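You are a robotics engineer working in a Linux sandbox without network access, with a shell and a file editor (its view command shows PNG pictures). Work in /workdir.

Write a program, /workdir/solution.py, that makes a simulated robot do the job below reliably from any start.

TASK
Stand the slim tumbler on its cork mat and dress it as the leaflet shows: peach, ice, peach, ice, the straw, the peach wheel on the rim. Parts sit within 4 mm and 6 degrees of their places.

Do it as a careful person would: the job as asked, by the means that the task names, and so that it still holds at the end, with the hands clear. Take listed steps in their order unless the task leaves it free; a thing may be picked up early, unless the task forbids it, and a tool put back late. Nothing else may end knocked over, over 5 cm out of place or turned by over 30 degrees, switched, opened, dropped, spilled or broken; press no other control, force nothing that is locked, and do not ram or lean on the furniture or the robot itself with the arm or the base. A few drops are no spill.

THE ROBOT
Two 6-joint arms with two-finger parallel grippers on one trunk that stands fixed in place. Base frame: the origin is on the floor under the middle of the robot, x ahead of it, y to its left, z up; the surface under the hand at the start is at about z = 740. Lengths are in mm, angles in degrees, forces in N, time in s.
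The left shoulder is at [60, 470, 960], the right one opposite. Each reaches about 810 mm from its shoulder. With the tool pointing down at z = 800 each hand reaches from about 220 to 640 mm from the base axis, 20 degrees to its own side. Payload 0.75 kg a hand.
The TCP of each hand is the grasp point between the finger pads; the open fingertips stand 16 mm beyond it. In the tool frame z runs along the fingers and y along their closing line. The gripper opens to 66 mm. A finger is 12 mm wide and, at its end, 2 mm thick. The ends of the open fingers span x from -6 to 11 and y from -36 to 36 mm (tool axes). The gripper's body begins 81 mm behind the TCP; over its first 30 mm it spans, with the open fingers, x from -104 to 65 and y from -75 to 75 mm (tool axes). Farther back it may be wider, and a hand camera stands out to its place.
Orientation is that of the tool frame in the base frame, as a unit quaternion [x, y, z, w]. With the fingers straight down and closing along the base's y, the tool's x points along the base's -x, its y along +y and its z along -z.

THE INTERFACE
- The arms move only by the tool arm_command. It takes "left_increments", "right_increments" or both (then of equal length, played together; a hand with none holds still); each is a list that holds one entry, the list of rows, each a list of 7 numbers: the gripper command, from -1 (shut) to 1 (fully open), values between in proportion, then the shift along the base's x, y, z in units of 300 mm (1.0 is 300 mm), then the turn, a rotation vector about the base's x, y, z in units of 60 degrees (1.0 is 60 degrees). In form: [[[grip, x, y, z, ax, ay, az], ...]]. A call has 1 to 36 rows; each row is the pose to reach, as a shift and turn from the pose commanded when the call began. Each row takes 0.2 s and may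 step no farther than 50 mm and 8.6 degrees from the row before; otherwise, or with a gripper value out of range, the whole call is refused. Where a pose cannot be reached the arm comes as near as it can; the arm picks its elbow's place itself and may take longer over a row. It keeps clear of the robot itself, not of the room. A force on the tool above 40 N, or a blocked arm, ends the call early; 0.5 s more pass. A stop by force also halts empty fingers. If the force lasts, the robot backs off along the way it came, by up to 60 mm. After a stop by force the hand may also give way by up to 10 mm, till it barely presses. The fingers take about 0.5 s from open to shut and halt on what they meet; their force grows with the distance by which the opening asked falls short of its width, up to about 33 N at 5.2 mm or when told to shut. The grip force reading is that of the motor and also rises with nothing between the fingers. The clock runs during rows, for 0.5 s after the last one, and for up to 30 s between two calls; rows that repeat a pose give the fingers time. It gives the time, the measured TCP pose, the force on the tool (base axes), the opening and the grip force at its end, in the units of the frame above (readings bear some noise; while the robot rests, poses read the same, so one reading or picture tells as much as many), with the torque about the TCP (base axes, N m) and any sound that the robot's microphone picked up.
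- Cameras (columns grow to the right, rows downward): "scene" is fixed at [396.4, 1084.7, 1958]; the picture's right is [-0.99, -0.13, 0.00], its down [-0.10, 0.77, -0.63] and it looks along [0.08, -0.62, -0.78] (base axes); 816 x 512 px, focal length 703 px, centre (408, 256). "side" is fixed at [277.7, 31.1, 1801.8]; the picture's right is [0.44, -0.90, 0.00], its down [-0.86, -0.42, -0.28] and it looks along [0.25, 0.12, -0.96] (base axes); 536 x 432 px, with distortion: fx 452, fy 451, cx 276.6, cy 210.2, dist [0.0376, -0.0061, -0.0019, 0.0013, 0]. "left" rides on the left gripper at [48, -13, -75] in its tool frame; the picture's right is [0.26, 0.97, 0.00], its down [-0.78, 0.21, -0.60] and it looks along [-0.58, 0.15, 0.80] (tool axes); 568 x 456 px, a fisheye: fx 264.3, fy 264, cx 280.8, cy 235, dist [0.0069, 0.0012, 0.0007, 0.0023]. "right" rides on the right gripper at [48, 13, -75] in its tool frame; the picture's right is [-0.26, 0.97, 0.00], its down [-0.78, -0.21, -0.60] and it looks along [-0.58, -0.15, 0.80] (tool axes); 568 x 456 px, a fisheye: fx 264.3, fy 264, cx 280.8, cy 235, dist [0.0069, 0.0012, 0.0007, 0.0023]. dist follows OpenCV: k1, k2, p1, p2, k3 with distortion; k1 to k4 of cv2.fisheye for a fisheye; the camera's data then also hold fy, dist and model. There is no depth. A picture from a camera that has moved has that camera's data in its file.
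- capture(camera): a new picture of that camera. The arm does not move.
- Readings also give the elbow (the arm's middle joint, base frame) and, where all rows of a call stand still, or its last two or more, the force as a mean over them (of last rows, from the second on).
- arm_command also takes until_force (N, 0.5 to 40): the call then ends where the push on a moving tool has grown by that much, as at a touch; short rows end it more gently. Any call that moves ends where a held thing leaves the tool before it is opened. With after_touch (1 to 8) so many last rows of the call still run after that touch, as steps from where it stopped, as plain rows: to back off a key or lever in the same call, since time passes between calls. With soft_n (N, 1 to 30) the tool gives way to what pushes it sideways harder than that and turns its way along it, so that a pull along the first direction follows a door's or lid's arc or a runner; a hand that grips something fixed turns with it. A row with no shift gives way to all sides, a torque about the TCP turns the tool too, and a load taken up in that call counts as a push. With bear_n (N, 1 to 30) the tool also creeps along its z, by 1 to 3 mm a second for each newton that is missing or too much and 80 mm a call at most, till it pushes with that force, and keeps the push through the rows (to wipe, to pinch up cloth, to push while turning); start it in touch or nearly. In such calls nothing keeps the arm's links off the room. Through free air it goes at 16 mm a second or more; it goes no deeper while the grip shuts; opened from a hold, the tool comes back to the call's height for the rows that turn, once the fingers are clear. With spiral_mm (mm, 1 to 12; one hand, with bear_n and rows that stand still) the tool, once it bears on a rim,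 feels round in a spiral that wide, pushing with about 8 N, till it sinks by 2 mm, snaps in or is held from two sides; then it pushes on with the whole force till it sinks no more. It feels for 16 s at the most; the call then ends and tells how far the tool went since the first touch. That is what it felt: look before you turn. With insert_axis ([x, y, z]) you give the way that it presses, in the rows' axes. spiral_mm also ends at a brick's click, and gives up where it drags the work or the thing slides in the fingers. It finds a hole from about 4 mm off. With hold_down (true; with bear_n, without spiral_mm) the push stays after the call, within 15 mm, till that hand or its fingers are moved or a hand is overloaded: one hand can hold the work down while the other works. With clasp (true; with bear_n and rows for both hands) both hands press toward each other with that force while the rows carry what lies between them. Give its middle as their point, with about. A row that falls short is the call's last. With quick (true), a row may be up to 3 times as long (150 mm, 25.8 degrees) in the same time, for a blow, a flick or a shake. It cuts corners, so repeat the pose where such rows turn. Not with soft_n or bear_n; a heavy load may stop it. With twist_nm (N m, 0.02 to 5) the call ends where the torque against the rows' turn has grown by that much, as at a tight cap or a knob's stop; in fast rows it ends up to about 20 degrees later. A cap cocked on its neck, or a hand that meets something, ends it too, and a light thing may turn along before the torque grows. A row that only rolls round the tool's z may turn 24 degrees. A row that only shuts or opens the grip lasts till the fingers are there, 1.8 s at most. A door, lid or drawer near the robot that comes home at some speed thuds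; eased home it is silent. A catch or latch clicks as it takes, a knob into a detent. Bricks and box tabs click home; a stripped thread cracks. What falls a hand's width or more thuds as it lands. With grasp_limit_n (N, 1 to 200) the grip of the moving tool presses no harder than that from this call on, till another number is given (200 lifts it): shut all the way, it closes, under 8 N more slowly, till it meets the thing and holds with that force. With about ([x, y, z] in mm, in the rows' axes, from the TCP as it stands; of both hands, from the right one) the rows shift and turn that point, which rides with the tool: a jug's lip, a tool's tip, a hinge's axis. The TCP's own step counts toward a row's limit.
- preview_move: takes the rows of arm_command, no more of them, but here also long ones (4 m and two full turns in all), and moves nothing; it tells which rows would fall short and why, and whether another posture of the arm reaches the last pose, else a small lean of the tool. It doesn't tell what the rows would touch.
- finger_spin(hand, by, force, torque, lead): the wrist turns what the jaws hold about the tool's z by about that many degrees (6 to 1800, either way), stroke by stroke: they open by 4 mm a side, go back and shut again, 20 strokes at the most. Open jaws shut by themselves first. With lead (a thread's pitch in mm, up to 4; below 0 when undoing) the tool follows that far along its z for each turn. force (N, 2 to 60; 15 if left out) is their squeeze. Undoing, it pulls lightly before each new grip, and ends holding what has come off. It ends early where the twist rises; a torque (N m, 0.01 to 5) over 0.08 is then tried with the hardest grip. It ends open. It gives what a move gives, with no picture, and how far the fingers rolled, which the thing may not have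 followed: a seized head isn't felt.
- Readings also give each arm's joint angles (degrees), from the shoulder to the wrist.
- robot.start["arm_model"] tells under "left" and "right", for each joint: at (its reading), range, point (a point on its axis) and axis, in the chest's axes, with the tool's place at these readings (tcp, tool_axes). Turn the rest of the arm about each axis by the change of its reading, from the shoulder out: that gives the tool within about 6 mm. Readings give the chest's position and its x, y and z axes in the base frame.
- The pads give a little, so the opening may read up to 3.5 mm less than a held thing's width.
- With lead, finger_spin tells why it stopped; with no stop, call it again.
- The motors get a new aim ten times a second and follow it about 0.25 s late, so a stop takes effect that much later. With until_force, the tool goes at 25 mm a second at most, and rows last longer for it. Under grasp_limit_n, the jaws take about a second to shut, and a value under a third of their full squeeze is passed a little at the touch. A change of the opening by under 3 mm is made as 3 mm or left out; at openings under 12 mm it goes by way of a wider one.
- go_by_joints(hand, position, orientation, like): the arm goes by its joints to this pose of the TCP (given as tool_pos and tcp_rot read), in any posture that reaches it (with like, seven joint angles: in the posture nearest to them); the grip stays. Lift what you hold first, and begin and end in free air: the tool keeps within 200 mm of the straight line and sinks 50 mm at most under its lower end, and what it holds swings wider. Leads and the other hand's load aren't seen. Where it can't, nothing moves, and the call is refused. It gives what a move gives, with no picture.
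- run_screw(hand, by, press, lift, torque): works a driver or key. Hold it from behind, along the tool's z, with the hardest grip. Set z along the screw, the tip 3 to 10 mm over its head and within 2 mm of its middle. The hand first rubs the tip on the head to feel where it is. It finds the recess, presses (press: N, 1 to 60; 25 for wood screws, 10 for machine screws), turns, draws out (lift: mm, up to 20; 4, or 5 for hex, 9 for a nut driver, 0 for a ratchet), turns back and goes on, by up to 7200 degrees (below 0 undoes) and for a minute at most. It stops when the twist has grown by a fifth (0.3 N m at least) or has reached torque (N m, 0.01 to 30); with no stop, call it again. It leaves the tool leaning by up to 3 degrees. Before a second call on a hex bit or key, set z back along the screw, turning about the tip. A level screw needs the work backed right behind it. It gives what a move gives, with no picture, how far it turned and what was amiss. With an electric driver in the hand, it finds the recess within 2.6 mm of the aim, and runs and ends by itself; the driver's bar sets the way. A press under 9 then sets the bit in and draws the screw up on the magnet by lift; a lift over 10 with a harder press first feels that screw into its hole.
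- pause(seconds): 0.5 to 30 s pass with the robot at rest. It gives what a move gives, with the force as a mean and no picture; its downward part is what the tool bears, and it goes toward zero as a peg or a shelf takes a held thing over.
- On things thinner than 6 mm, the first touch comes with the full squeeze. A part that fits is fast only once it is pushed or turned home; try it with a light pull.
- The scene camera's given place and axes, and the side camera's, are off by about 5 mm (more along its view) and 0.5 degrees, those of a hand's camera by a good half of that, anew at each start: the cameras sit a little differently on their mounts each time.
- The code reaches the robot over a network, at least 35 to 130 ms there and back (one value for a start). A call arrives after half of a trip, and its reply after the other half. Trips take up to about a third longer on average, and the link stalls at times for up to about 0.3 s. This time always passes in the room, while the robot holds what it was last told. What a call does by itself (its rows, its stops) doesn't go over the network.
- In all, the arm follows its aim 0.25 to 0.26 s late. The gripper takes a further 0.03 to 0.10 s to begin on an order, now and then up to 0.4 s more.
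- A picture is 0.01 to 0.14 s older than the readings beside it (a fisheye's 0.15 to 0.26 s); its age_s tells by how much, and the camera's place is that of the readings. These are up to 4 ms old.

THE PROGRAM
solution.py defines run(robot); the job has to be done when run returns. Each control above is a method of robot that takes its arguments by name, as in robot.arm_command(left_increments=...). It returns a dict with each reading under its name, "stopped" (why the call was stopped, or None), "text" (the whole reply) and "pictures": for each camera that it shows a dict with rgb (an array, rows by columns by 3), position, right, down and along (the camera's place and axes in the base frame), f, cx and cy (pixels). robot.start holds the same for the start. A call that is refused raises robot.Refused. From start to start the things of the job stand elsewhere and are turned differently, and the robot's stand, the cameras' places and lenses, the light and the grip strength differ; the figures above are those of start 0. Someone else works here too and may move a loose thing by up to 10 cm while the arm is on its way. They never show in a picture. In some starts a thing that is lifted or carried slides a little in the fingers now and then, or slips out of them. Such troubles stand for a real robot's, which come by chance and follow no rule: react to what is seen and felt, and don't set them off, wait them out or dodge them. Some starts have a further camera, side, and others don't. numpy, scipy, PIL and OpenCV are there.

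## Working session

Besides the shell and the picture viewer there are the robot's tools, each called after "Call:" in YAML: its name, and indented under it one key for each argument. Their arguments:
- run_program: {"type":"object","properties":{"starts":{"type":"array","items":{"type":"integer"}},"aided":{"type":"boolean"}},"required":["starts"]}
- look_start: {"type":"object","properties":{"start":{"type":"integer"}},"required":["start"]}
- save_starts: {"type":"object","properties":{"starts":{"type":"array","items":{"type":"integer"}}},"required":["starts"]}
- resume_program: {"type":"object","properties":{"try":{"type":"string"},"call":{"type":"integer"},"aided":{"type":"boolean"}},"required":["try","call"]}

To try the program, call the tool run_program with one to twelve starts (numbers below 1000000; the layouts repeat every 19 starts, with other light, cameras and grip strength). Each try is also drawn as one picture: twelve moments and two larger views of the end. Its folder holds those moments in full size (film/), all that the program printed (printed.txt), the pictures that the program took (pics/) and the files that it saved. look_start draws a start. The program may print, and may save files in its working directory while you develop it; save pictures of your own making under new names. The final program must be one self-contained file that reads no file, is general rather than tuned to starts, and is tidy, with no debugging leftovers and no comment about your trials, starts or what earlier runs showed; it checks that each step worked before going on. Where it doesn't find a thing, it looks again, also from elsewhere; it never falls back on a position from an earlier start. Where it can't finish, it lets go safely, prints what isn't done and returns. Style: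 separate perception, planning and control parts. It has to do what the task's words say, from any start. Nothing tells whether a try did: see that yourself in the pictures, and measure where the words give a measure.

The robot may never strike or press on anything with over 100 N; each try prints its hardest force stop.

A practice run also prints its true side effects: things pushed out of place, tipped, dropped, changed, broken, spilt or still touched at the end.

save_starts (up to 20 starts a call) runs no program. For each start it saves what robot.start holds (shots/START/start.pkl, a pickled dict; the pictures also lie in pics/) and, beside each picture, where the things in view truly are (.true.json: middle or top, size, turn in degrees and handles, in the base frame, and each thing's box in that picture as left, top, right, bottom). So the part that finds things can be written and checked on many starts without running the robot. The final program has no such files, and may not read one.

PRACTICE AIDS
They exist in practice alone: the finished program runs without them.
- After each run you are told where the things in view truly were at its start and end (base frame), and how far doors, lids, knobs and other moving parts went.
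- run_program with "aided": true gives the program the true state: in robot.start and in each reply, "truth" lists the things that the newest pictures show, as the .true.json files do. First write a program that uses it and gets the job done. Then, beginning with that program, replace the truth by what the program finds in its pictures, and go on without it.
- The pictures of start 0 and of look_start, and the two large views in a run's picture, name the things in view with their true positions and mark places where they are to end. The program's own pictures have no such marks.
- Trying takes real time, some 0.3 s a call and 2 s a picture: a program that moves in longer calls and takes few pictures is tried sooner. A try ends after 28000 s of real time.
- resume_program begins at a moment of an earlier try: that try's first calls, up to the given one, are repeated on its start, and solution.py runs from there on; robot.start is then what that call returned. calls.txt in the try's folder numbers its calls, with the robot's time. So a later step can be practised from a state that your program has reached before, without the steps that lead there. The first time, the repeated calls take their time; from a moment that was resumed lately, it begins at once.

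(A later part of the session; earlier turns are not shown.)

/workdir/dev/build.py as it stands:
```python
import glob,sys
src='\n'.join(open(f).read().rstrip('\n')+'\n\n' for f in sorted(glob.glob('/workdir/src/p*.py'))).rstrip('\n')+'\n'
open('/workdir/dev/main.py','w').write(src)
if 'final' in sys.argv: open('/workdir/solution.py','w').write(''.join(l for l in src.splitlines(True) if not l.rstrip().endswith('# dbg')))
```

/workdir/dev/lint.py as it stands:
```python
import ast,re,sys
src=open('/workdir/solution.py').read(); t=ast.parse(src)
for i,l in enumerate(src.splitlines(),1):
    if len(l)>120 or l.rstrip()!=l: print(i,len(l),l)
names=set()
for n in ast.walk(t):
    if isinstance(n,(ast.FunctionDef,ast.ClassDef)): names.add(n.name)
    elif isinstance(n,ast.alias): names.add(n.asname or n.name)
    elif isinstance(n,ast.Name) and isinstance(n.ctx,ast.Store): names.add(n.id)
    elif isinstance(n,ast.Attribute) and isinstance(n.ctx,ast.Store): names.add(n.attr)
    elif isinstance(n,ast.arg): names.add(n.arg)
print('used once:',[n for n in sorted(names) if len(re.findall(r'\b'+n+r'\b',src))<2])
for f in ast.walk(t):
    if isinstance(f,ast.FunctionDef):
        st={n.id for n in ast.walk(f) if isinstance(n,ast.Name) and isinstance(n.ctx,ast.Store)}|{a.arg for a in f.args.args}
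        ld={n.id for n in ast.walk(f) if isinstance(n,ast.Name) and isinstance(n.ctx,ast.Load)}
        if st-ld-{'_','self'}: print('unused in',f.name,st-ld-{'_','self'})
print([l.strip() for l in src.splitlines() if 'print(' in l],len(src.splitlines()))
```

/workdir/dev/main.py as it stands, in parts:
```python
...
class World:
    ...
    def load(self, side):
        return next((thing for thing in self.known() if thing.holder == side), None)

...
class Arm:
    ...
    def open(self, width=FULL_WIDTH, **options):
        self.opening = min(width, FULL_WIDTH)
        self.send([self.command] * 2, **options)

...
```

View /workdir/tmp/a.png

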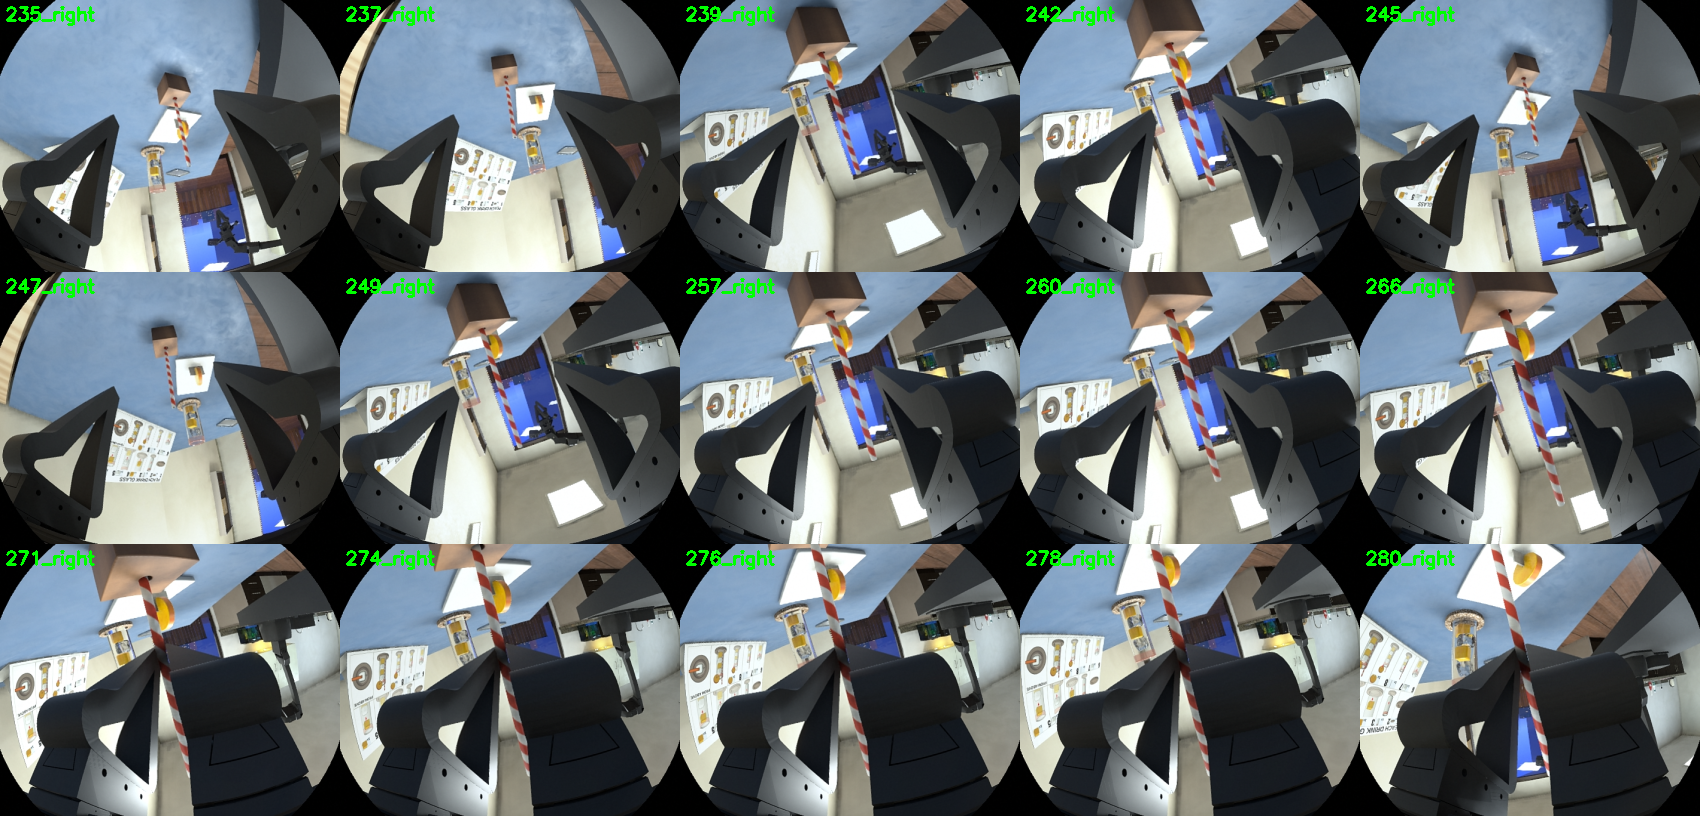

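```bash
cd /workdir && cat dev/res.sh; ls runs/098_start93 | tr '\n' ' '; grep -n "max(rim\[2\] - fingers" dev/main.py
```

```text
#!/bin/bash
# res.sh RUNFOLDER CALL FIRST [LAST]
cat > /workdir/solution.py <<F
import sys; sys.path.insert(0,'/workdir/dev')
import harness
def run(robot): harness.run(robot,harness.resumer('/workdir/runs/$1/state_$2.pkl',$3,${4:-99}))
F
calls.txt dbg.txt film film.png log.pkl main_used.py pics printed.txt solution.py state_134.pkl state_172.pkl state_214.pkl state_3.pkl state_399.pkl state_43.pkl state_455.pkl state_459.pkl state_82.pkl 1763:            return shifted(T, max(rim[2] - fingers[:, 2].min(), 0) * UP)
```

```bash
cd /workdir && sed -i '1763s/.*/            return shifted(T, (rim[2] - 10 - fingers[:, 2].min()) * UP) if height == 0 else T/' dev/main.py && ./dev/res.sh 098_start93 172 5 5; cat solution.py; grep -n "def with_states" -A22 dev/harness.py
```

```text
import sys; sys.path.insert(0,'/workdir/dev')
import harness
def run(robot): harness.run(robot,harness.resumer('/workdir/runs/098_start93/state_172.pkl',5,5))
45:def with_states(r):
46-    import main as m
47-    orig=m.Job.complete
48-    def complete(job,step):
49-        ok=orig(job,step); save_state(m,job,f'state_{len(r.log)}.pkl'); return ok
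50-    m.Job.complete=complete
51-    try: m.run(r)
52-    finally: m.Job.complete=orig
53-def resumer(path,first,last=99,prep=None):
54-    def entry(r):
55-        import main as m
56-        job=load_state(m,r,path); open('resume.txt','w').write(repr((path,first,last)))
57-        steps=job.steps; job.steps=lambda:steps()[first:last]
58-        if prep: prep(m,job)
59-        orig=m.Job.complete
60-        def complete(j,step):
61-            ok=orig(j,step); s=j.__dict__.pop('steps'); save_state(m,j,f'state_{len(r.log)}.pkl'); j.steps=s; return ok
62-        m.Job.complete=complete
63-        try: job.run()
64-        finally: m.Job.complete=orig
65-    return entry
```

Call:
resume_program:
  try: "098_start93"
  call: 172
  aided: true

```text
start 93: the program ran to its end; ended at 233 s after 4 calls; force stops 0; side effects: none; picture: runs/099_start93/film.png
truly, at the start (base frame, mm): rimmed cork mat middle [592.0, 258.0, 745.0], turned -116.0 degrees; slim sugared tumbler middle [490.0, 399.0, 820.0], turned -140.0 degrees; peach piece middle [500.0, 116.0, 764.0], turned -129.0 degrees; ice block middle [514.0, 605.0, 760.0], turned -83.0 degrees; peach piece middle [496.0, 49.0, 764.0], turned -149.0 degrees; ice block middle [512.0, 545.0, 760.0], turned -97.0 degrees; peach wheel middle [434.0, 31.0, 786.0], turned -141.0 degrees; striped straw middle [562.0, -190.0, 841.0], turned -134.0 degrees; garnish board middle [473.0, 62.0, 761.0], turned -141.0 degrees; wooden straw stand middle [561.0, -188.0, 765.0], turned -134.0 degrees; steel ice pan middle [515.0, 576.0, 746.0], turned -91.0 degrees
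truly, at the end (base frame, mm): rimmed cork mat middle [592.0, 258.0, 745.0], turned -116.0 degrees; slim sugared tumbler middle [595.0, 257.0, 825.0], turned -154.0 degrees; peach piece middle [589.0, 260.0, 830.0], turned -110.0 degrees; ice block middle [514.0, 605.0, 760.0], turned -83.0 degrees; peach piece middle [595.0, 260.0, 773.0], turned -90.0 degrees; ice block middle [600.0, 255.0, 802.0], turned -169.0 degrees; peach wheel middle [434.0, 31.0, 786.0], turned -141.0 degrees; striped straw middle [562.0, -190.0, 841.0], turned -134.0 degrees; steel ice pan middle [515.0, 576.0, 746.0], turned -91.0 degrees; wooden straw stand middle [561.0, -188.0, 765.0], turned -134.0 degrees; peach cube middle [349.0, -549.0, 753.0], turned -105.0 degrees; cocktail cherry middle [396.0, -561.0, 753.0], turned -78.0 degrees; square fruit dish middle [366.0, -579.0, 746.0], turned -105.0 degrees; peach cube middle [383.0, -609.0, 753.0], turned -87.0 degrees
calls 4 pics 1 cpu 0
```

```bash
cd /workdir && ./dev/res.sh 098_start93 172 5 6
```

```text
(no output)
```

Call:
resume_program:
  try: "098_start93"
  call: 172
  aided: true

```text
start 93: the program ran to its end; ended at 298 s after 50 calls; force stops 0; side effects: none; picture: runs/100_start93/film.png
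truly, at the start (base frame, mm): rimmed cork mat middle [592.0, 258.0, 745.0], turned -116.0 degrees; slim sugared tumbler middle [490.0, 399.0, 820.0], turned -140.0 degrees; peach piece middle [500.0, 116.0, 764.0], turned -129.0 degrees; ice block middle [514.0, 605.0, 760.0], turned -83.0 degrees; peach piece middle [496.0, 49.0, 764.0], turned -149.0 degrees; ice block middle [512.0, 545.0, 760.0], turned -97.0 degrees; peach wheel middle [434.0, 31.0, 786.0], turned -141.0 degrees; striped straw middle [562.0, -190.0, 841.0], turned -134.0 degrees; garnish board middle [473.0, 62.0, 761.0], turned -141.0 degrees; wooden straw stand middle [561.0, -188.0, 765.0], turned -134.0 degrees; steel ice pan middle [515.0, 576.0, 746.0], turned -91.0 degrees
truly, at the end (base frame, mm): rimmed cork mat middle [592.0, 258.0, 745.0], turned -116.0 degrees; slim sugared tumbler middle [595.0, 257.0, 825.0], turned -154.0 degrees; peach piece middle [589.0, 257.0, 830.0], turned -114.0 degrees; ice block middle [590.0, 261.0, 861.0], turned 145.0 degrees; ice block middle [600.0, 255.0, 802.0], turned -169.0 degrees; peach wheel middle [434.0, 31.0, 786.0], turned -141.0 degrees; striped straw middle [562.0, -190.0, 841.0], turned -134.0 degrees; steel ice pan middle [515.0, 576.0, 746.0], turned -91.0 degrees; wooden straw stand middle [561.0, -188.0, 765.0], turned -134.0 degrees; peach cube middle [349.0, -549.0, 753.0], turned -105.0 degrees; cocktail cherry middle [396.0, -561.0, 753.0], turned -78.0 degrees; square fruit dish middle [366.0, -579.0, 746.0], turned -105.0 degrees; peach cube middle [383.0, -609.0, 753.0], turned -87.0 degrees
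calls 50 pics 11 cpu 2
```

```bash
cd /workdir && cat runs/100_start93/dbg.txt | cut -c1-160; python dev/build.py; python dev/build.py final; python dev/lint.py; awk 'length>120' solution.py | wc -l
```

```text
[19] took ice 2 off [ 0.6 -0.1  0.4] width 30.6
[40] released ice 2 42.0 37.3
[43] released ice 2 42.0 41.5
[46] in glass ice 2 0.41 (array([ -5.4,   3.8, -40.7]), -37)
used once: ['__post_init__']
['print("Not done: the straw does not stand upright.")', 'print("Not done: the glass is not in the middle of its mat.")', 'print(f"Trying again, as {trouble}.")', 'print("Not done:", ", ".join(title for title, _ in steps[index:]))'] 2065
0
```

```bash
cd /workdir && cp solution.py dev/final_101.py && mkdir -p dev/bak101 && cp src/*.py dev/bak101/ && head -c 600 solution.py; cat dev/endm.py | head -30; head -c 400 dev/ends.json
```

```text
"""Dresses the peach drink glass: tumbler on its mat, peach, ice, peach, ice, straw, wheel.

Perception fits the outlines of the things to the pictures. One Kalman filter holds their
poses together with the errors of the cameras and of the arms' readings. Planning picks
hand poses that are in reach and clear of the things. Control drives the soft arms to
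such poses. The job runs the steps, checks each one and repeats what went wrong.

Lengths are in mm and angles in degrees. A pose is a 4x4 matrix. A twist is a small shift
and a small turn about the pose's own origin.
"""
import itertools
from"""endm.py: straw lean and wheel yaw of unaided tries, from their last top views and the true end positions"""
import sys,glob,json,cv2,numpy as np
from scipy.optimize import minimize
from scipy.ndimage import map_coordinates
sys.path.insert(0,'/workdir/dev'); import final_066 as S
END=json.load(open('/workdir/dev/ends.json'))
tiles=[]
for run in sys.argv[1:]:
  for d in sorted(glob.glob(f'/workdir/runs/{run}_start*')):
    s=d.split('start')[-1]
    if s not in END: continue
    mat,G,W,wy,St=[np.array(x,float) for x in END[s]]
    rim=np.array([*G,905.]); leans=[]
    for f in sorted(glob.glob(d+'/pics/*_left.png'))[-3:]:
        data=json.load(open(f[:-4]+'.json')); data['rgb']=cv2.imread(f)[:,:,::-1]
        P=S.Picture('left',data); P.balance(np.ones(3)); sal=cv2.GaussianBlur(np.minimum(P.channel('salmon'),40),(0,0),1.2)
        get=lambda im,p:map_coordinates(im,P.pixels(p).reshape(-1,2).T[::-1],order=1)
        ring=S.ring(27.8,0,90)
        score=lambda t:-(get(sal,rim+t+ring).mean()-.5*get(sal,rim+t+ring*1.17).mean()-.25*get(sal,rim+t+ring*.72).mean())
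        t=min((np.array([x,y,z],float) for x in range(-24,25,2) for y in range(-24,25,2) for z in(-10,0,10)),key=score)
        t=minimize(score,t,method='Nelder-Mead',options=dict(initial_simplex=t+np.vstack([np.zeros(3),np.eye(3)]))).x
        red=cv2.GaussianBlur(P.rgb[...,0],(0,0),.5); top0=np.array([*St,949.])+t
        hole=lambda o:get(red,top0+o+S.ring(1.2,0,12)).mean()-np.quantile(get(red,top0+o+S.ring(2.7,0,16)),.25)
        o=min((np.array([x,y,0.]) for x in np.arange(-16,16,.5) for y in np.arange(-16,16,.5)),key=hole)
        leans.append(o[:2])
        im=np.ascontiguousarray(data['rgb'][:,:,::-1])
        for pts,c in((rim+t+ring,(0,255,0)),(top0+o+S.ring(3,0,12),(255,0,0))):
            for u in P.pixels(pts): cv2.circle(im,tuple(int(v) for v in u),0,c,-1)
    c=P.pixels((rim+t)[None])[0].astype(int); im=cv2.copyMakeBorder(im,150,150,150,150,0)[c[1]+20:c[1]+280,c[0]+20:c[0]+280].copy()
    cv2.putText(im,s,(4,18),0,.6,(255,255,255),2); tiles.append(im)
{"38": [[588, 239], [590, 238], [565, 229], 21, [609, 251]], "39": [[581, 267], [581, 267], [574, 293], -75, [586, 244]], "40": [[547, 239], [547, 239], [573, 231], -19, [528, 246]], "41": [[563, 213], [563, 213], [585, 197], -36, [547, 224]], "42": [[574, 240], [571, 239], [548, 223], 33, [586, 256]], "43": [[565, 268], [564, 268], [544, 249], 42, [575, 284]], "44": [[566, 216], [567, 215], [553,
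```

Call:
run_program:
  starts: [94,95,96,97,98,99,100,101,102,103,104,105]

```text
start 94: the program ran to its end; ended at 216 s after 162 calls; force stops 0; side effects: none; picture: runs/101_start94/film.png
truly, at the start (base frame, mm): rimmed cork mat middle [580.0, 237.0, 745.0], turned -85.0 degrees; slim sugared tumbler middle [715.0, 357.0, 820.0], turned -101.0 degrees; peach piece middle [406.0, 132.0, 764.0], turned -76.0 degrees; ice block middle [571.0, 638.0, 760.0], turned -93.0 degrees; peach piece middle [458.0, 89.0, 764.0], turned -96.0 degrees; ice block middle [560.0, 580.0, 760.0], turned -107.0 degrees; peach wheel middle [435.0, 28.0, 786.0], turned -88.0 degrees; striped straw middle [494.0, -111.0, 841.0], turned -79.0 degrees; garnish board middle [434.0, 78.0, 761.0], turned -88.0 degrees; wooden straw stand middle [491.0, -110.0, 765.0], turned -79.0 degrees
truly, at the end (base frame, mm): rimmed cork mat middle [581.0, 237.0, 745.0], turned -85.0 degrees; slim sugared tumbler middle [580.0, 238.0, 825.0], turned -115.0 degrees; peach piece middle [406.0, 132.0, 764.0], turned -76.0 degrees; ice block middle [571.0, 638.0, 760.0], turned -93.0 degrees; peach piece middle [582.0, 238.0, 773.0], turned -31.0 degrees; ice block middle [782.0, 617.0, 756.0], turned 90.0 degrees; peach wheel middle [435.0, 28.0, 786.0], turned -88.0 degrees; striped straw middle [494.0, -111.0, 841.0], turned -79.0 degrees; peach cube middle [349.0, -549.0, 753.0], turned -105.0 degrees; steel ice pan middle [568.0, 610.0, 746.0], turned -101.0 degrees; cocktail cherry middle [396.0, -561.0, 753.0], turned -78.0 degrees; wooden straw stand middle [491.0, -110.0, 765.0], turned -79.0 degrees; square fruit dish middle [366.0, -579.0, 746.0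], turned -105.0 degrees; peach cube middle [383.0, -609.0, 753.0], turned -87.0 degrees
Trying again, as the glass is not in the middle of its mat.
Trying again, as the left arm was stopped: stopped in row 13 (left hand): the held thing left the tool; the commanded pose is now the measured one.
Trying again, as no pose is in reach and clear.
Trying again, as no pose is in reach and clear.
Trying again, as no pose is in reach and clear.
Trying again, as no pose is in reach and clear.
Trying again, as no pose is in reach and clear.
Trying again, as no pose is in reach and clear.
Trying again, as no pose is in reach and clear.
Not done: ice 1, peach 2, ice 2, the straw, the wheel, the last look

start 95: the program ran to its end; ended at 624 s after 475 calls; force stops 0; side effects: none; picture: runs/101_start95/film.png
truly, at the start (base frame, mm): rimmed cork mat middle [588.0, 239.0, 745.0], turned -75.0 degrees; slim sugared tumbler middle [538.0, 382.0, 820.0], turned -92.0 degrees; peach piece middle [418.0, 125.0, 764.0], turned -91.0 degrees; ice block middle [678.0, 501.0, 760.0], turned -112.0 degrees; peach piece middle [456.0, 69.0, 764.0], turned -111.0 degrees; ice block middle [647.0, 450.0, 760.0], turned -126.0 degrees; peach wheel middle [418.0, 17.0, 786.0], turned -103.0 degrees; striped straw middle [611.0, -86.0, 841.0], turned -90.0 degrees; garnish board middle [430.0, 65.0, 761.0], turned -103.0 degrees; wooden straw stand middle [609.0, -84.0, 765.0], turned -90.0 degrees
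truly, at the end (base frame, mm): rimmed cork mat middle [588.0, 239.0, 745.0], turned -75.0 degrees; slim sugared tumbler middle [588.0, 239.0, 825.0], turned -106.0 degrees; peach piece middle [582.0, 240.0, 831.0], turned -6.0 degrees; ice block middle [582.0, 238.0, 861.0], turned -94.0 degrees; peach piece middle [589.0, 234.0, 773.0], turned -25.0 degrees; ice block middle [593.0, 239.0, 803.0], turned -166.0 degrees; peach wheel middle [599.0, 214.0, 909.0], turned -66.0 degrees; striped straw middle [580.0, 260.0, 854.0], turned -40.0 degrees; peach cube middle [349.0, -549.0, 753.0], turned -105.0 degrees; cocktail cherry middle [396.0, -561.0, 753.0], turned -78.0 degrees; square fruit dish middle [366.0, -579.0, 746.0], turned -105.0 degrees; peach cube middle [383.0, -609.0, 753.0], turned -87.0 degrees; steel ice pan middle [665.0, 475.0, 746.0], turned -120.0 degrees; wooden straw stand middle [607.0, -84.0, 765.0], turned -90.0 degrees
Trying again, as the glass is not in the middle of its mat.

start 96: the program ran to its end; ended at 798 s after 614 calls; force stops 0; side effects: none; picture: runs/101_start96/film.png
truly, at the start (base frame, mm): rimmed cork mat middle [581.0, 267.0, 745.0], turned -120.0 degrees; slim sugared tumbler middle [449.0, 379.0, 820.0], turned -112.0 degrees; peach piece middle [429.0, 144.0, 764.0], turned -115.0 degrees; ice block middle [605.0, 595.0, 760.0], turned -78.0 degrees; peach piece middle [442.0, 78.0, 764.0], turned -135.0 degrees; ice block middle [609.0, 536.0, 760.0], turned -92.0 degrees; peach wheel middle [386.0, 45.0, 786.0], turned -127.0 degrees; striped straw middle [571.0, -100.0, 841.0], turned -68.0 degrees; garnish board middle [416.0, 85.0, 761.0], turned -127.0 degrees; wooden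 straw stand middle [568.0, -100.0, 765.0], turned -68.0 degrees; steel ice pan middle [609.0, 567.0, 746.0], turned -86.0 degrees
truly, at the end (base frame, mm): rimmed cork mat middle [581.0, 267.0, 745.0], turned -120.0 degrees; slim sugared tumbler middle [582.0, 266.0, 825.0], turned -120.0 degrees; peach piece middle [581.0, 258.0, 832.0], turned -94.0 degrees; ice block middle [586.0, 261.0, 863.0], turned -110.0 degrees; peach piece middle [575.0, 262.0, 773.0], turned 0.0 degrees; ice block middle [576.0, 271.0, 803.0], turned -145.0 degrees; peach wheel middle [558.0, 253.0, 909.0], turned 28.0 degrees; striped straw middle [600.0, 276.0, 854.0], turned 153.0 degrees; peach cube middle [349.0, -548.0, 753.0], turned -105.0 degrees; cocktail cherry middle [396.0, -561.0, 753.0], turned -78.0 degrees; steel ice pan middle [609.0, 567.0, 746.0], turned -86.0 degrees; square fruit dish middle [366.0, -579.0, 746.0], turned -105.0 degrees; peach cube middle [384.0, -609.0, 753.0], turned -87.0 degrees; wooden straw stand middle [568.0, -99.0, 765.0], turned -68.0 degrees

start 97: the program ran to its end; ended at 661 s after 561 calls; force stops 0; side effects: none; picture: runs/101_start97/film.png
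truly, at the start (base frame, mm): rimmed cork mat middle [547.0, 239.0, 745.0], turned -102.0 degrees; slim sugared tumbler middle [468.0, 361.0, 820.0], turned -86.0 degrees; peach piece middle [451.0, 75.0, 764.0], turned -128.0 degrees; ice block middle [571.0, 510.0, 760.0], turned -110.0 degrees; peach piece middle [449.0, 8.0, 764.0], turned -148.0 degrees; ice block middle [542.0, 458.0, 760.0], turned -124.0 degrees; peach wheel middle [387.0, -12.0, 786.0], turned -140.0 degrees; striped straw middle [626.0, -134.0, 841.0], turned -140.0 degrees; steel ice pan middle [559.0, 484.0, 746.0], turned -118.0 degrees; garnish board middle [425.0, 21.0, 761.0], turned -140.0 degrees; leaflet middle [854.0, 183.0, 873.0], turned -118.0 degrees
truly, at the end (base frame, mm): rimmed cork mat middle [547.0, 239.0, 745.0], turned -102.0 degrees; slim sugared tumbler middle [549.0, 237.0, 825.0], turned -96.0 degrees; peach piece middle [543.0, 241.0, 831.0], turned -129.0 degrees; ice block middle [549.0, 232.0, 803.0], turned 158.0 degrees; peach piece middle [547.0, 235.0, 773.0], turned 131.0 degrees; ice block middle [547.0, 242.0, 863.0], turned -103.0 degrees; peach wheel middle [522.0, 237.0, 909.0], turned 0.0 degrees; striped straw middle [571.0, 238.0, 854.0], turned -50.0 degrees; steel ice pan middle [559.0, 484.0, 746.0], turned -118.0 degrees; peach cube middle [349.0, -548.0, 753.0], turned -105.0 degrees; cocktail cherry middle [396.0, -561.0, 753.0], turned -78.0 degrees; square fruit dish middle [366.0, -579.0, 746.0], turned -105.0 degrees; peach cube middle [384.0, -609.0, 753.0], turned -87.0 degrees; wooden straw stand middle [627.0, -132.0, 765.0], turned -140.0 degrees

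start 98: the program ran to its end; ended at 701 s after 593 calls; force stops 0; side effects: none; picture: runs/101_start98/film.png
truly, at the start (base frame, mm): rimmed cork mat middle [563.0, 213.0, 745.0], turned -118.0 degrees; slim sugared tumbler middle [519.0, 400.0, 820.0], turned -82.0 degrees; peach piece middle [405.0, 117.0, 764.0], turned -127.0 degrees; ice block middle [598.0, 549.0, 760.0], turned -62.0 degrees; peach piece middle [403.0, 49.0, 764.0], turned -147.0 degrees; ice block middle [618.0, 493.0, 760.0], turned -76.0 degrees; peach wheel middle [342.0, 29.0, 786.0], turned -139.0 degrees; striped straw middle [495.0, -83.0, 841.0], turned -134.0 degrees; garnish board middle [380.0, 62.0, 761.0], turned -139.0 degrees; wooden straw stand middle [494.0, -80.0, 765.0], turned -134.0 degrees
truly, at the end (base frame, mm): rimmed cork mat middle [563.0, 213.0, 745.0], turned -118.0 degrees; slim sugared tumbler middle [563.0, 214.0, 825.0], turned -100.0 degrees; peach piece middle [569.0, 212.0, 832.0], turned -109.0 degrees; ice block middle [561.0, 217.0, 803.0], turned 22.0 degrees; peach piece middle [565.0, 220.0, 773.0], turned -25.0 degrees; ice block middle [571.0, 212.0, 863.0], turned -102.0 degrees; peach wheel middle [587.0, 225.0, 909.0], turned 25.0 degrees; striped straw middle [544.0, 204.0, 854.0], turned -36.0 degrees; peach cube middle [349.0, -549.0, 753.0], turned -105.0 degrees; steel ice pan middle [610.0, 523.0, 746.0], turned -70.0 degrees; cocktail cherry middle [396.0, -561.0, 753.0], turned -78.0 degrees; square fruit dish middle [366.0, -579.0, 746.0], turned -105.0 degrees; wooden straw stand middle [494.0, -80.0, 765.0], turned -134.0 degrees; peach cube middle [383.0, -609.0, 753.0], turned -87.0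 degrees
Trying again, as a piece is in the straw's way.

start 99: the program ran to its end; ended at 503 s after 343 calls; force stops 0; side effects: none; picture: runs/101_start99/film.png
truly, at the start (base frame, mm): rimmed cork mat middle [574.0, 240.0, 745.0], turned -114.0 degrees; slim sugared tumbler middle [685.0, 383.0, 820.0], turned -123.0 degrees; peach piece middle [458.0, 144.0, 764.0], turned -99.0 degrees; ice block middle [592.0, 536.0, 760.0], turned -95.0 degrees; peach piece middle [489.0, 84.0, 764.0], turned -119.0 degrees; ice block middle [578.0, 478.0, 760.0], turned -109.0 degrees; peach wheel middle [444.0, 37.0, 786.0], turned -111.0 degrees; striped straw middle [574.0, -179.0, 841.0], turned -74.0 degrees; garnish board middle [462.0, 84.0, 761.0], turned -111.0 degrees; wooden straw stand middle [571.0, -178.0, 765.0], turned -74.0 degrees; steel ice pan middle [587.0, 508.0, 746.0], turned -103.0 degrees
truly, at the end (base frame, mm): rimmed cork mat middle [574.0, 239.0, 745.0], turned -114.0 degrees; slim sugared tumbler middle [574.0, 240.0, 825.0], turned -140.0 degrees; peach piece middle [572.0, 246.0, 773.0], turned 126.0 degrees; ice block middle [685.0, 20.0, 756.0], turned -140.0 degrees; peach piece middle [568.0, 244.0, 832.0], turned -33.0 degrees; ice block middle [576.0, 234.0, 803.0], turned 124.0 degrees; peach wheel middle [444.0, 37.0, 786.0], turned -111.0 degrees; striped straw middle [574.0, -179.0, 841.0], turned -74.0 degrees; steel ice pan middle [587.0, 508.0, 746.0], turned -103.0 degrees; wooden straw stand middle [571.0, -178.0, 765.0], turned -74.0 degrees; peach cube middle [349.0, -549.0, 753.0], turned -105.0 degrees; cocktail cherry middle [396.0, -561.0, 753.0], turned -78.0 degrees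; square fruit dish middle [366.0, -579.0, 746.0], turned -105.0 degrees; peach cube middle [383.0, -609.0, 753.0], turned -87.0 degrees
Trying again, as the glass is not in the middle of its mat.
Trying again, as the left arm was stopped: stopped in row 15 (left hand): the held thing left the tool; the commanded pose is now the measured one.
Trying again, as no pose is in reach and clear.
Trying again, as no pose is in reach and clear.
Trying again, as no pose is in reach and clear.
Trying again, as no pose is in reach and clear.
Trying again, as no pose is in reach and clear.
Trying again, as no pose is in reach and clear.
Trying again, as no pose is in reach and clear.
Not done: ice 2, the straw, the wheel, the last look

start 100: the program ran to its end; ended at 869 s after 742 calls; force stops 0; side effects: none; picture: runs/101_start100/film.png
truly, at the start (base frame, mm): rimmed cork mat middle [565.0, 268.0, 745.0], turned -121.0 degrees; slim sugared tumbler middle [495.0, 384.0, 820.0], turned -97.0 degrees; peach piece middle [399.0, 113.0, 764.0], turned -114.0 degrees; ice block middle [565.0, 588.0, 760.0], turned -127.0 degrees; peach piece middle [413.0, 47.0, 764.0], turned -134.0 degrees; ice block middle [523.0, 546.0, 760.0], turned -141.0 degrees; peach wheel middle [357.0, 13.0, 786.0], turned -126.0 degrees; striped straw middle [569.0, -178.0, 841.0], turned -77.0 degrees; garnish board middle [387.0, 54.0, 761.0], turned -126.0 degrees; wooden straw stand middle [566.0, -177.0, 765.0], turned -77.0 degrees; steel ice pan middle [546.0, 566.0, 746.0], turned -135.0 degrees
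truly, at the end (base frame, mm): rimmed cork mat middle [565.0, 268.0, 745.0], turned -121.0 degrees; slim sugared tumbler middle [565.0, 267.0, 825.0], turned -107.0 degrees; peach piece middle [566.0, 260.0, 834.0], turned -105.0 degrees; ice block middle [572.0, 266.0, 864.0], turned 165.0 degrees; peach piece middle [565.0, 268.0, 773.0], turned 6.0 degrees; ice block middle [568.0, 273.0, 804.0], turned 160.0 degrees; peach wheel middle [579.0, 243.0, 909.0], turned -57.0 degrees; striped straw middle [553.0, 285.0, 854.0], turned -5.0 degrees; steel ice pan middle [546.0, 566.0, 746.0], turned -135.0 degrees; peach cube middle [349.0, -549.0, 753.0], turned -105.0 degrees; cocktail cherry middle [396.0, -561.0, 753.0], turned -78.0 degrees; wooden straw stand middle [566.0, -177.0, 765.0], turned -77.0 degrees; square fruit dish middle [366.0, -579.0, 746.0], turned -105.0 degrees; peach cube middle [383.0, -609.0, 753.0], turned -87.0 degrees

start 101: the program ran to its end; ended at 523 s after 408 calls; force stops 0; side effects: none; picture: runs/101_start101/film.png
truly, at the start (base frame, mm): rimmed cork mat middle [566.0, 216.0, 745.0], turned -112.0 degrees; slim sugared tumbler middle [550.0, 397.0, 820.0], turned -82.0 degrees; peach piece middle [459.0, 159.0, 764.0], turned -124.0 degrees; ice block middle [576.0, 610.0, 760.0], turned -63.0 degrees; peach piece middle [461.0, 92.0, 764.0], turned -144.0 degrees; ice block middle [594.0, 554.0, 760.0], turned -77.0 degrees; peach wheel middle [401.0, 68.0, 786.0], turned -136.0 degrees; striped straw middle [375.0, -70.0, 841.0], turned -136.0 degrees; wooden straw stand middle [375.0, -67.0, 765.0], turned -136.0 degrees; garnish board middle [437.0, 103.0, 761.0], turned -136.0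 degrees
truly, at the end (base frame, mm): rimmed cork mat middle [566.0, 216.0, 745.0], turned -112.0 degrees; slim sugared tumbler middle [567.0, 215.0, 825.0], turned -100.0 degrees; peach piece middle [563.0, 220.0, 833.0], turned -129.0 degrees; ice block middle [571.0, 212.0, 804.0], turned -58.0 degrees; peach piece middle [570.0, 215.0, 773.0], turned -128.0 degrees; ice block middle [567.0, 222.0, 864.0], turned -114.0 degrees; peach wheel middle [588.0, 232.0, 909.0], turned 37.0 degrees; striped straw middle [550.0, 202.0, 854.0], turned -14.0 degrees; peach cube middle [349.0, -549.0, 753.0], turned -105.0 degrees; cocktail cherry middle [396.0, -561.0, 753.0], turned -78.0 degrees; steel ice pan middle [586.0, 584.0, 746.0], turned -71.0 degrees; wooden straw stand middle [370.0, -66.0, 765.0], turned -136.0 degrees; square fruit dish middle [366.0, -579.0, 746.0], turned -105.0 degrees; peach cube middle [383.0, -609.0, 753.0], turned -87.0 degrees
Trying again, as the straw is not where it was.

start 102: the program ran to its end; ended at 680 s after 548 calls; force stops 0; side effects: none; picture: runs/101_start102/film.png
truly, at the start (base frame, mm): rimmed cork mat middle [543.0, 218.0, 745.0], turned -120.0 degrees; slim sugared tumbler middle [612.0, 392.0, 820.0], turned -141.0 degrees; peach piece middle [388.0, 139.0, 764.0], turned -111.0 degrees; ice block middle [515.0, 537.0, 760.0], turned -92.0 degrees; peach piece middle [405.0, 74.0, 764.0], turned -131.0 degrees; ice block middle [504.0, 479.0, 760.0], turned -106.0 degrees; peach wheel middle [351.0, 37.0, 786.0], turned -123.0 degrees; striped straw middle [469.0, -64.0, 841.0], turned -137.0 degrees; steel ice pan middle [512.0, 509.0, 746.0], turned -100.0 degrees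; garnish board middle [378.0, 79.0, 761.0], turned -123.0 degrees; wooden straw stand middle [469.0, -61.0, 765.0], turned -137.0 degrees
truly, at the end (base frame, mm): rimmed cork mat middle [543.0, 218.0, 745.0], turned -120.0 degrees; slim sugared tumbler middle [543.0, 220.0, 825.0], turned -161.0 degrees; peach piece middle [546.0, 226.0, 831.0], turned -23.0 degrees; ice block middle [546.0, 214.0, 803.0], turned 112.0 degrees; peach piece middle [542.0, 217.0, 773.0], turned 113.0 degrees; ice block middle [545.0, 226.0, 862.0], turned -127.0 degrees; peach wheel middle [560.0, 240.0, 909.0], turned 49.0 degrees; striped straw middle [527.0, 203.0, 854.0], turned 66.0 degrees; steel ice pan middle [512.0, 509.0, 746.0], turned -100.0 degrees; peach cube middle [349.0, -548.0, 753.0], turned -105.0 degrees; cocktail cherry middle [396.0, -561.0, 753.0], turned -78.0 degrees; square fruit dish middle [366.0, -579.0, 746.0], turned -105.0 degrees; peach cube middle [384.0, -609.0, 753.0], turned -87.0 degrees; wooden straw stand middle [468.0, -61.0, 765.0], turned -137.0 degrees

start 103: the program ran to its end; ended at 594 s after 461 calls; force stops 0; side effects: none; picture: runs/101_start103/film.png
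truly, at the start (base frame, mm): rimmed cork mat middle [598.0, 261.0, 745.0], turned -119.0 degrees; slim sugared tumbler middle [560.0, 422.0, 820.0], turned -118.0 degrees; peach piece middle [488.0, 103.0, 764.0], turned -122.0 degrees; ice block middle [691.0, 567.0, 760.0], turned -117.0 degrees; peach piece middle [492.0, 36.0, 764.0], turned -142.0 degrees; ice block middle [657.0, 519.0, 760.0], turned -131.0 degrees; peach wheel middle [432.0, 10.0, 786.0], turned -134.0 degrees; striped straw middle [484.0, -99.0, 841.0], turned -116.0 degrees; wooden straw stand middle [482.0, -97.0, 765.0], turned -115.0 degrees; garnish board middle [467.0, 46.0, 761.0], turned -134.0 degrees
truly, at the end (base frame, mm): rimmed cork mat middle [598.0, 261.0, 745.0], turned -119.0 degrees; slim sugared tumbler middle [600.0, 262.0, 825.0], turned -134.0 degrees; peach piece middle [593.0, 261.0, 831.0], turned -150.0 degrees; ice block middle [604.0, 259.0, 803.0], turned -168.0 degrees; peach piece middle [603.0, 257.0, 773.0], turned -148.0 degrees; ice block middle [594.0, 264.0, 862.0], turned -132.0 degrees; peach wheel middle [585.0, 239.0, 909.0], turned 57.0 degrees; striped straw middle [608.0, 281.0, 854.0], turned -19.0 degrees; peach cube middle [349.0, -548.0, 753.0], turned -105.0 degrees; cocktail cherry middle [396.0, -561.0, 753.0], turned -78.0 degrees; wooden straw stand middle [484.0, -97.0, 765.0], turned -115.0 degrees; square fruit dish middle [366.0, -579.0, 746.0], turned -105.0 degrees; peach cube middle [384.0, -609.0, 753.0], turned -87.0 degrees; steel ice pan middle [676.0, 543.0, 746.0], turned -125.0 degrees
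Trying again, as the glass is not where it was.

start 104: the program ran to its end; ended at 743 s after 545 calls; force stops 0; side effects: none; picture: runs/101_start104/film.png
truly, at the start (base frame, mm): rimmed cork mat middle [556.0, 233.0, 745.0], turned -69.0 degrees; slim sugared tumbler middle [545.0, 398.0, 820.0], turned -106.0 degrees; peach piece middle [396.0, 159.0, 764.0], turned -88.0 degrees; ice block middle [692.0, 526.0, 760.0], turned -137.0 degrees; peach piece middle [438.0, 106.0, 764.0], turned -108.0 degrees; ice block middle [643.0, 493.0, 760.0], turned -151.0 degrees; peach wheel middle [403.0, 51.0, 786.0], turned -100.0 degrees; striped straw middle [595.0, -93.0, 841.0], turned -82.0 degrees; garnish board middle [412.0, 101.0, 761.0], turned -100.0 degrees; wooden straw stand middle [593.0, -92.0, 765.0], turned -82.0 degrees
truly, at the end (base frame, mm): rimmed cork mat middle [556.0, 233.0, 745.0], turned -69.0 degrees; slim sugared tumbler middle [555.0, 232.0, 825.0], turned -123.0 degrees; peach piece middle [550.0, 236.0, 830.0], turned 162.0 degrees; ice block middle [549.0, 236.0, 861.0], turned 148.0 degrees; peach piece middle [554.0, 229.0, 773.0], turned -161.0 degrees; ice block middle [560.0, 237.0, 802.0], turned -153.0 degrees; peach wheel middle [540.0, 255.0, 909.0], turned -58.0 degrees; striped straw middle [566.0, 213.0, 854.0], turned -37.0 degrees; peach cube middle [349.0, -549.0, 753.0], turned -105.0 degrees; cocktail cherry middle [396.0, -561.0, 753.0], turned -78.0 degrees; square fruit dish middle [366.0, -579.0, 746.0], turned -105.0 degrees; peach cube middle [383.0, -609.0, 753.0], turned -87.0 degrees; steel ice pan middle [670.0, 508.0, 746.0], turned -145.0 degrees; wooden straw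 stand middle [592.0, -92.0, 765.0], turned -82.0 degrees

start 105: the program ran to its end; ended at 617 s after 513 calls; force stops 0; side effects: none; picture: runs/101_start105/film.png
truly, at the start (base frame, mm): rimmed cork mat middle [575.0, 218.0, 745.0], turned -111.0 degrees; slim sugared tumbler middle [531.0, 345.0, 820.0], turned -105.0 degrees; peach piece middle [401.0, 129.0, 764.0], turned -113.0 degrees; ice block middle [593.0, 539.0, 760.0], turned -76.0 degrees; peach piece middle [417.0, 63.0, 764.0], turned -133.0 degrees; ice block middle [598.0, 480.0, 760.0], turned -90.0 degrees; peach wheel middle [362.0, 28.0, 786.0], turned -125.0 degrees; striped straw middle [542.0, -103.0, 841.0], turned -85.0 degrees; garnish board middle [391.0, 69.0, 761.0], turned -125.0 degrees; wooden straw stand middle [540.0, -101.0, 765.0], turned -85.0 degrees; steel ice pan middle [597.0, 511.0, 746.0], turned -84.0 degrees
truly, at the end (base frame, mm): rimmed cork mat middle [575.0, 218.0, 745.0], turned -111.0 degrees; slim sugared tumbler middle [575.0, 218.0, 825.0], turned -117.0 degrees; peach piece middle [581.0, 213.0, 831.0], turned -127.0 degrees; ice block middle [575.0, 223.0, 803.0], turned -24.0 degrees; peach piece middle [572.0, 218.0, 773.0], turned -65.0 degrees; ice block middle [581.0, 213.0, 862.0], turned -118.0 degrees; peach wheel middle [602.0, 222.0, 909.0], turned 9.0 degrees; striped straw middle [553.0, 215.0, 854.0], turned 20.0 degrees; peach cube middle [349.0, -548.0, 753.0], turned -105.0 degrees; cocktail cherry middle [396.0, -561.0, 753.0], turned -78.0 degrees; steel ice pan middle [597.0, 511.0, 746.0], turned -84.0 degrees; square fruit dish middle [366.0, -579.0, 746.0], turned -105.0 degrees;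 wooden straw stand middle [541.0, -102.0, 765.0], turned -85.0 degrees; peach cube middle [384.0, -609.0, 753.0], turned -87.0 degrees
Trying again, as the glass is not in the middle of its mat.
Trying again, as a piece is in the straw's way.
```

```bash
cd /workdir; python - <<'E'
import json
E=json.load(open('dev/ends.json'))
E.update({
"95":[[588,239],[588,239],[599,214],-66,[580,260]],"96":[[581,267],[582,266],[558,253],28,[600,276]],
"97":[[547,239],[549,237],[522,237],0,[571,238]],"98":[[563,213],[563,214],[587,225],25,[544,204]],
"100":[[565,268],[565,267],[579,243],-57,[553,285]],"101":[[566,216],[567,215],[588,232],37,[550,202]],
"102":[[543,218],[543,220],[560,240],49,[527,203]],"103":[[598,261],[600,262],[585,239],57,[608,281]],
"104":[[556,233],[555,232],[540,255],-58,[566,213]],"105":[[575,218],[575,218],[602,222],9,[553,215]],
"82":[[566,216],[566,217],[540,227],-23,[586,208]],"83":[[543,217],[541,218],[566,228],21,[524,212]],
"84":[[598,261],[599,261],[612,284],59,[589,242]],"85":[[556,233],[555,233],[555,260],-95,[553,212]],
"86":[[575,218],[574,217],[552,232],-36,[589,206]],"87":[[547,252],[546,255],[519,252],6,[568,257]],
"88":[[584,279],[584,278],[561,293],-33,[603,266]],"89":[[545,230],[545,230],[563,250],48,[530,214]],
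"90":[[592,264],[593,263],[578,240],58,[602,281]],"91":[[584,268],[584,265],[561,280],-33,[604,253]],
"92":[[564,256],[564,257],[587,272],34,[546,246]]})
json.dump(E,open('dev/ends.json','w'))
E
python dev/endm.py 096 101; tail -22 runs/101_start94/calls.txt | tr '\n' ';'; echo; awk '$1>225 && $1<275' runs/101_start99/calls.txt | tr '\n' ';'
```

```text
82 glass 1.0 straw r 21.9 lean 1.6 [np.float64(1.6), np.float64(1.6), np.float64(1.8)] wheel r 27.9 yaw -2.0 opposite 3
83 glass 2.2 straw r 18.0 lean 3.4 [np.float64(3.5), np.float64(3.4), np.float64(3.1)] wheel r 26.9 yaw -0.8 opposite 2
84 glass 1.0 straw r 21.5 lean 1.9 [np.float64(1.9), np.float64(6.4), np.float64(2.1)] wheel r 26.4 yaw -1.5 opposite -2
85 glass 1.0 straw r 21.1 lean 1.8 [np.float64(1.8), np.float64(11.9), np.float64(2.1)] wheel r 27.0 yaw -5.0 opposite 5
86 glass 1.4 straw r 18.6 lean 1.8 [np.float64(2.0), np.float64(1.8), np.float64(1.8)] wheel r 26.6 yaw -1.7 opposite 2
87 glass 3.2 straw r 22.1 lean 1.9 [np.float64(1.9), np.float64(1.9), np.float64(1.6)] wheel r 27.2 yaw -0.3 opposite 1
88 glass 1.0 straw r 22.5 lean 2.0 [np.float64(1.9), np.float64(2.0), np.float64(2.2)] wheel r 27.5 yaw 0.1 opposite -1
89 glass 0.0 straw r 21.9 lean 0.4 [np.float64(0.4), np.float64(6.6), np.float64(1.1)] wheel r 26.9 yaw -0.0 opposite 1
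90 glass 1.4 straw r 20.1 lean 1.3 [np.float64(1.3), np.float64(1.3), np.float64(1.2)] wheel r 27.5 yaw 1.1 opposite -7
91 glass 3.0 straw r 23.3 lean 0.4 [np.float64(0.4), np.float64(0.4), np.float64(0.4)] wheel r 27.5 yaw 0.1 opposite -2
92 glass 1.0 straw r 21.1 lean 1.3 [np.float64(1.3), np.float64(1.3), np.float64(1.6)] wheel r 27.5 yaw 0.9 opposite 2
100 glass 1.0 straw r 21.6 lean 1.0 [np.float64(1.0), np.float64(0.7), np.float64(1.0)] wheel r 27.8 yaw 2.7 opposite -3
101 glass 1.4 straw r 21.4 lean 7.0 [np.float64(2.2), np.float64(8.0), np.float64(7.0)] wheel r 27.0 yaw -2.0 opposite 2
102 glass 2.0 straw r 23.3 lean 5.3 [np.float64(2.5), np.float64(6.3), np.float64(9.4)] wheel r 26.2 yaw -0.6 opposite 3
103 glass 2.2 straw r 20.6 lean 0.6 [np.float64(0.6), np.float64(0.7), np.float64(0.9)] wheel r 27.5 yaw 0.1 opposite -10
104 glass 1.4 straw r 22.0 lean 1.2 [np.float64(1.2), np.float64(4.5), np.float64(1.2)] wheel r 27.5 yaw -1.1 opposite 3
105 glass 0.0 straw r 22.2 lean 1.3 [np.float64(1.3), np.float64(9.5), np.float64(0.9)] wheel r 27.3 yaw 0.6 opposite 1
95 glass 0.0 straw r 22.5 lean 1.5 [np.float64(1.5), np.float64(1.3), np.float64(1.5)] wheel r 27.3 yaw 0.3 opposite 3
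96 glass 1.4 straw r 20.6 lean 3.3 [np.float64(3.0), np.float64(3.9), np.float64(3.4)] wheel r 27.3 yaw -0.4 opposite -1
97 glass 2.8 straw r 22.0 lean 0.9 [np.float64(0.9), np.float64(1.1), np.float64(0.7)] wheel r 27.0 yaw 0.0 opposite -3
98 glass 1.0 straw r 21.5 lean 0.9 [np.float64(1.2), np.float64(0.9), np.float64(6.9)] wheel r 26.4 yaw 0.4 opposite -3
141 174.5 s arm_command;142 174.6 s capture;143 179.2 s arm_command;144 179.3 s capture;145 180.7 s arm_command;146 183.7 s arm_command;147 183.9 s capture;148 187.3 s arm_command;149 187.4 s capture;150 192.5 s arm_command;151 192.6 s capture;152 196.6 s arm_command;153 196.7 s capture;154 199.3 s arm_command;155 199.4 s capture;156 202.8 s arm_command;157 202.9 s capture;158 207.9 s arm_command;159 208.0 s capture;160 212.6 s arm_command;161 215.3 s arm_command;162 216.3 s arm_command;
226 321.9 s arm_command;227 322.0 s capture;228 327.8 s arm_command;229 327.9 s capture;230 329.6 s arm_command;231 329.7 s capture;232 331.2 s arm_command;233 332.2 s arm_command;234 333.2 s arm_command;235 334.2 s arm_command;236 335.3 s arm_command;237 335.4 s capture;238 337.0 s arm_command;239 338.0 s arm_command;240 339.0 s arm_command;241 340.1 s arm_command;242 341.1 s arm_command;243 342.1 s arm_command;244 342.2 s capture;245 343.3 s arm_command;246 344.4 s arm_command;247 346.6 s arm_command;248 347.6 s arm_command;249 349.0 s arm_command;250 349.1 s capture;251 355.4 s arm_command;252 355.5 s capture;253 357.2 s arm_command;254 358.2 s arm_command;255 359.3 s arm_command;256 360.3 s arm_command;257 361.3 s arm_command;258 362.3 s arm_command;259 363.4 s arm_command;260 364.4 s arm_command;261 364.5 s capture;262 365.8 s arm_command;263 366.8 s arm_command;264 366.9 s capture;265 368.5 s arm_command;266 369.5 s arm_command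;267 370.5 s arm_command;268 371.5 s arm_command;269 372.6 s arm_command;270 372.6 s capture;271 374.2 s arm_command;272 375.2 s arm_command;273 376.3 s arm_command;274 377.3 s arm_command;
```

View /workdir/runs/101_start99/film.png

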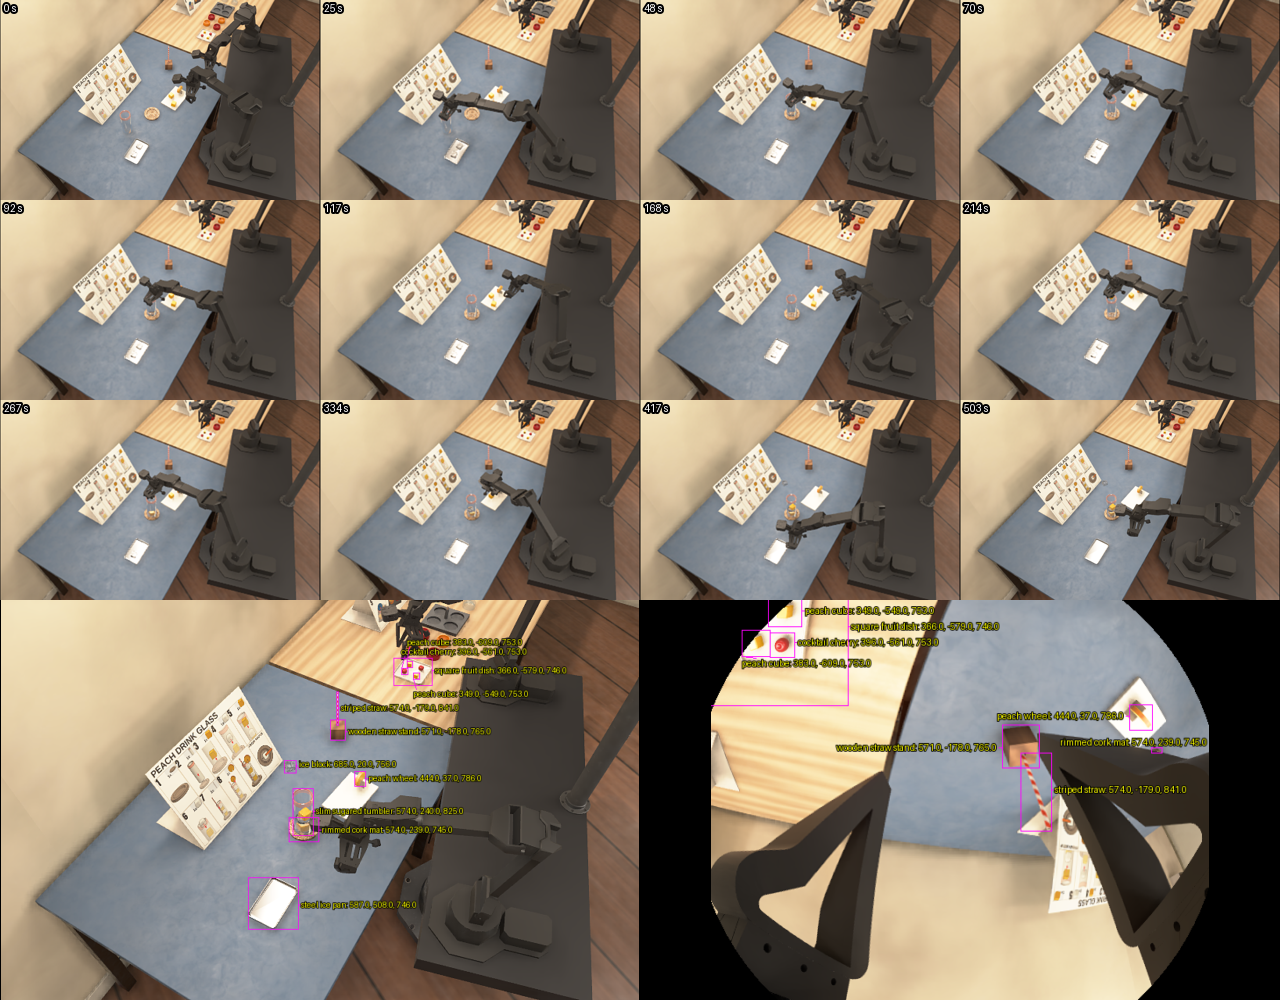

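```bash
cd /workdir && python - <<'E'
import cv2,glob,numpy as np
rows=[]
for s in (101,102):
    fs=sorted(glob.glob(f'runs/101_start{s}/pics/*_left.png'))[-3:]
    rows.append(np.hstack([cv2.resize(cv2.imread(f)[0:260,170:470],None,fx=1.85,fy=1.85,interpolation=cv2.INTER_CUBIC) for f in fs]))
cv2.imwrite('tmp/a.png',np.vstack(rows))
E
```

```text
(no output)
```

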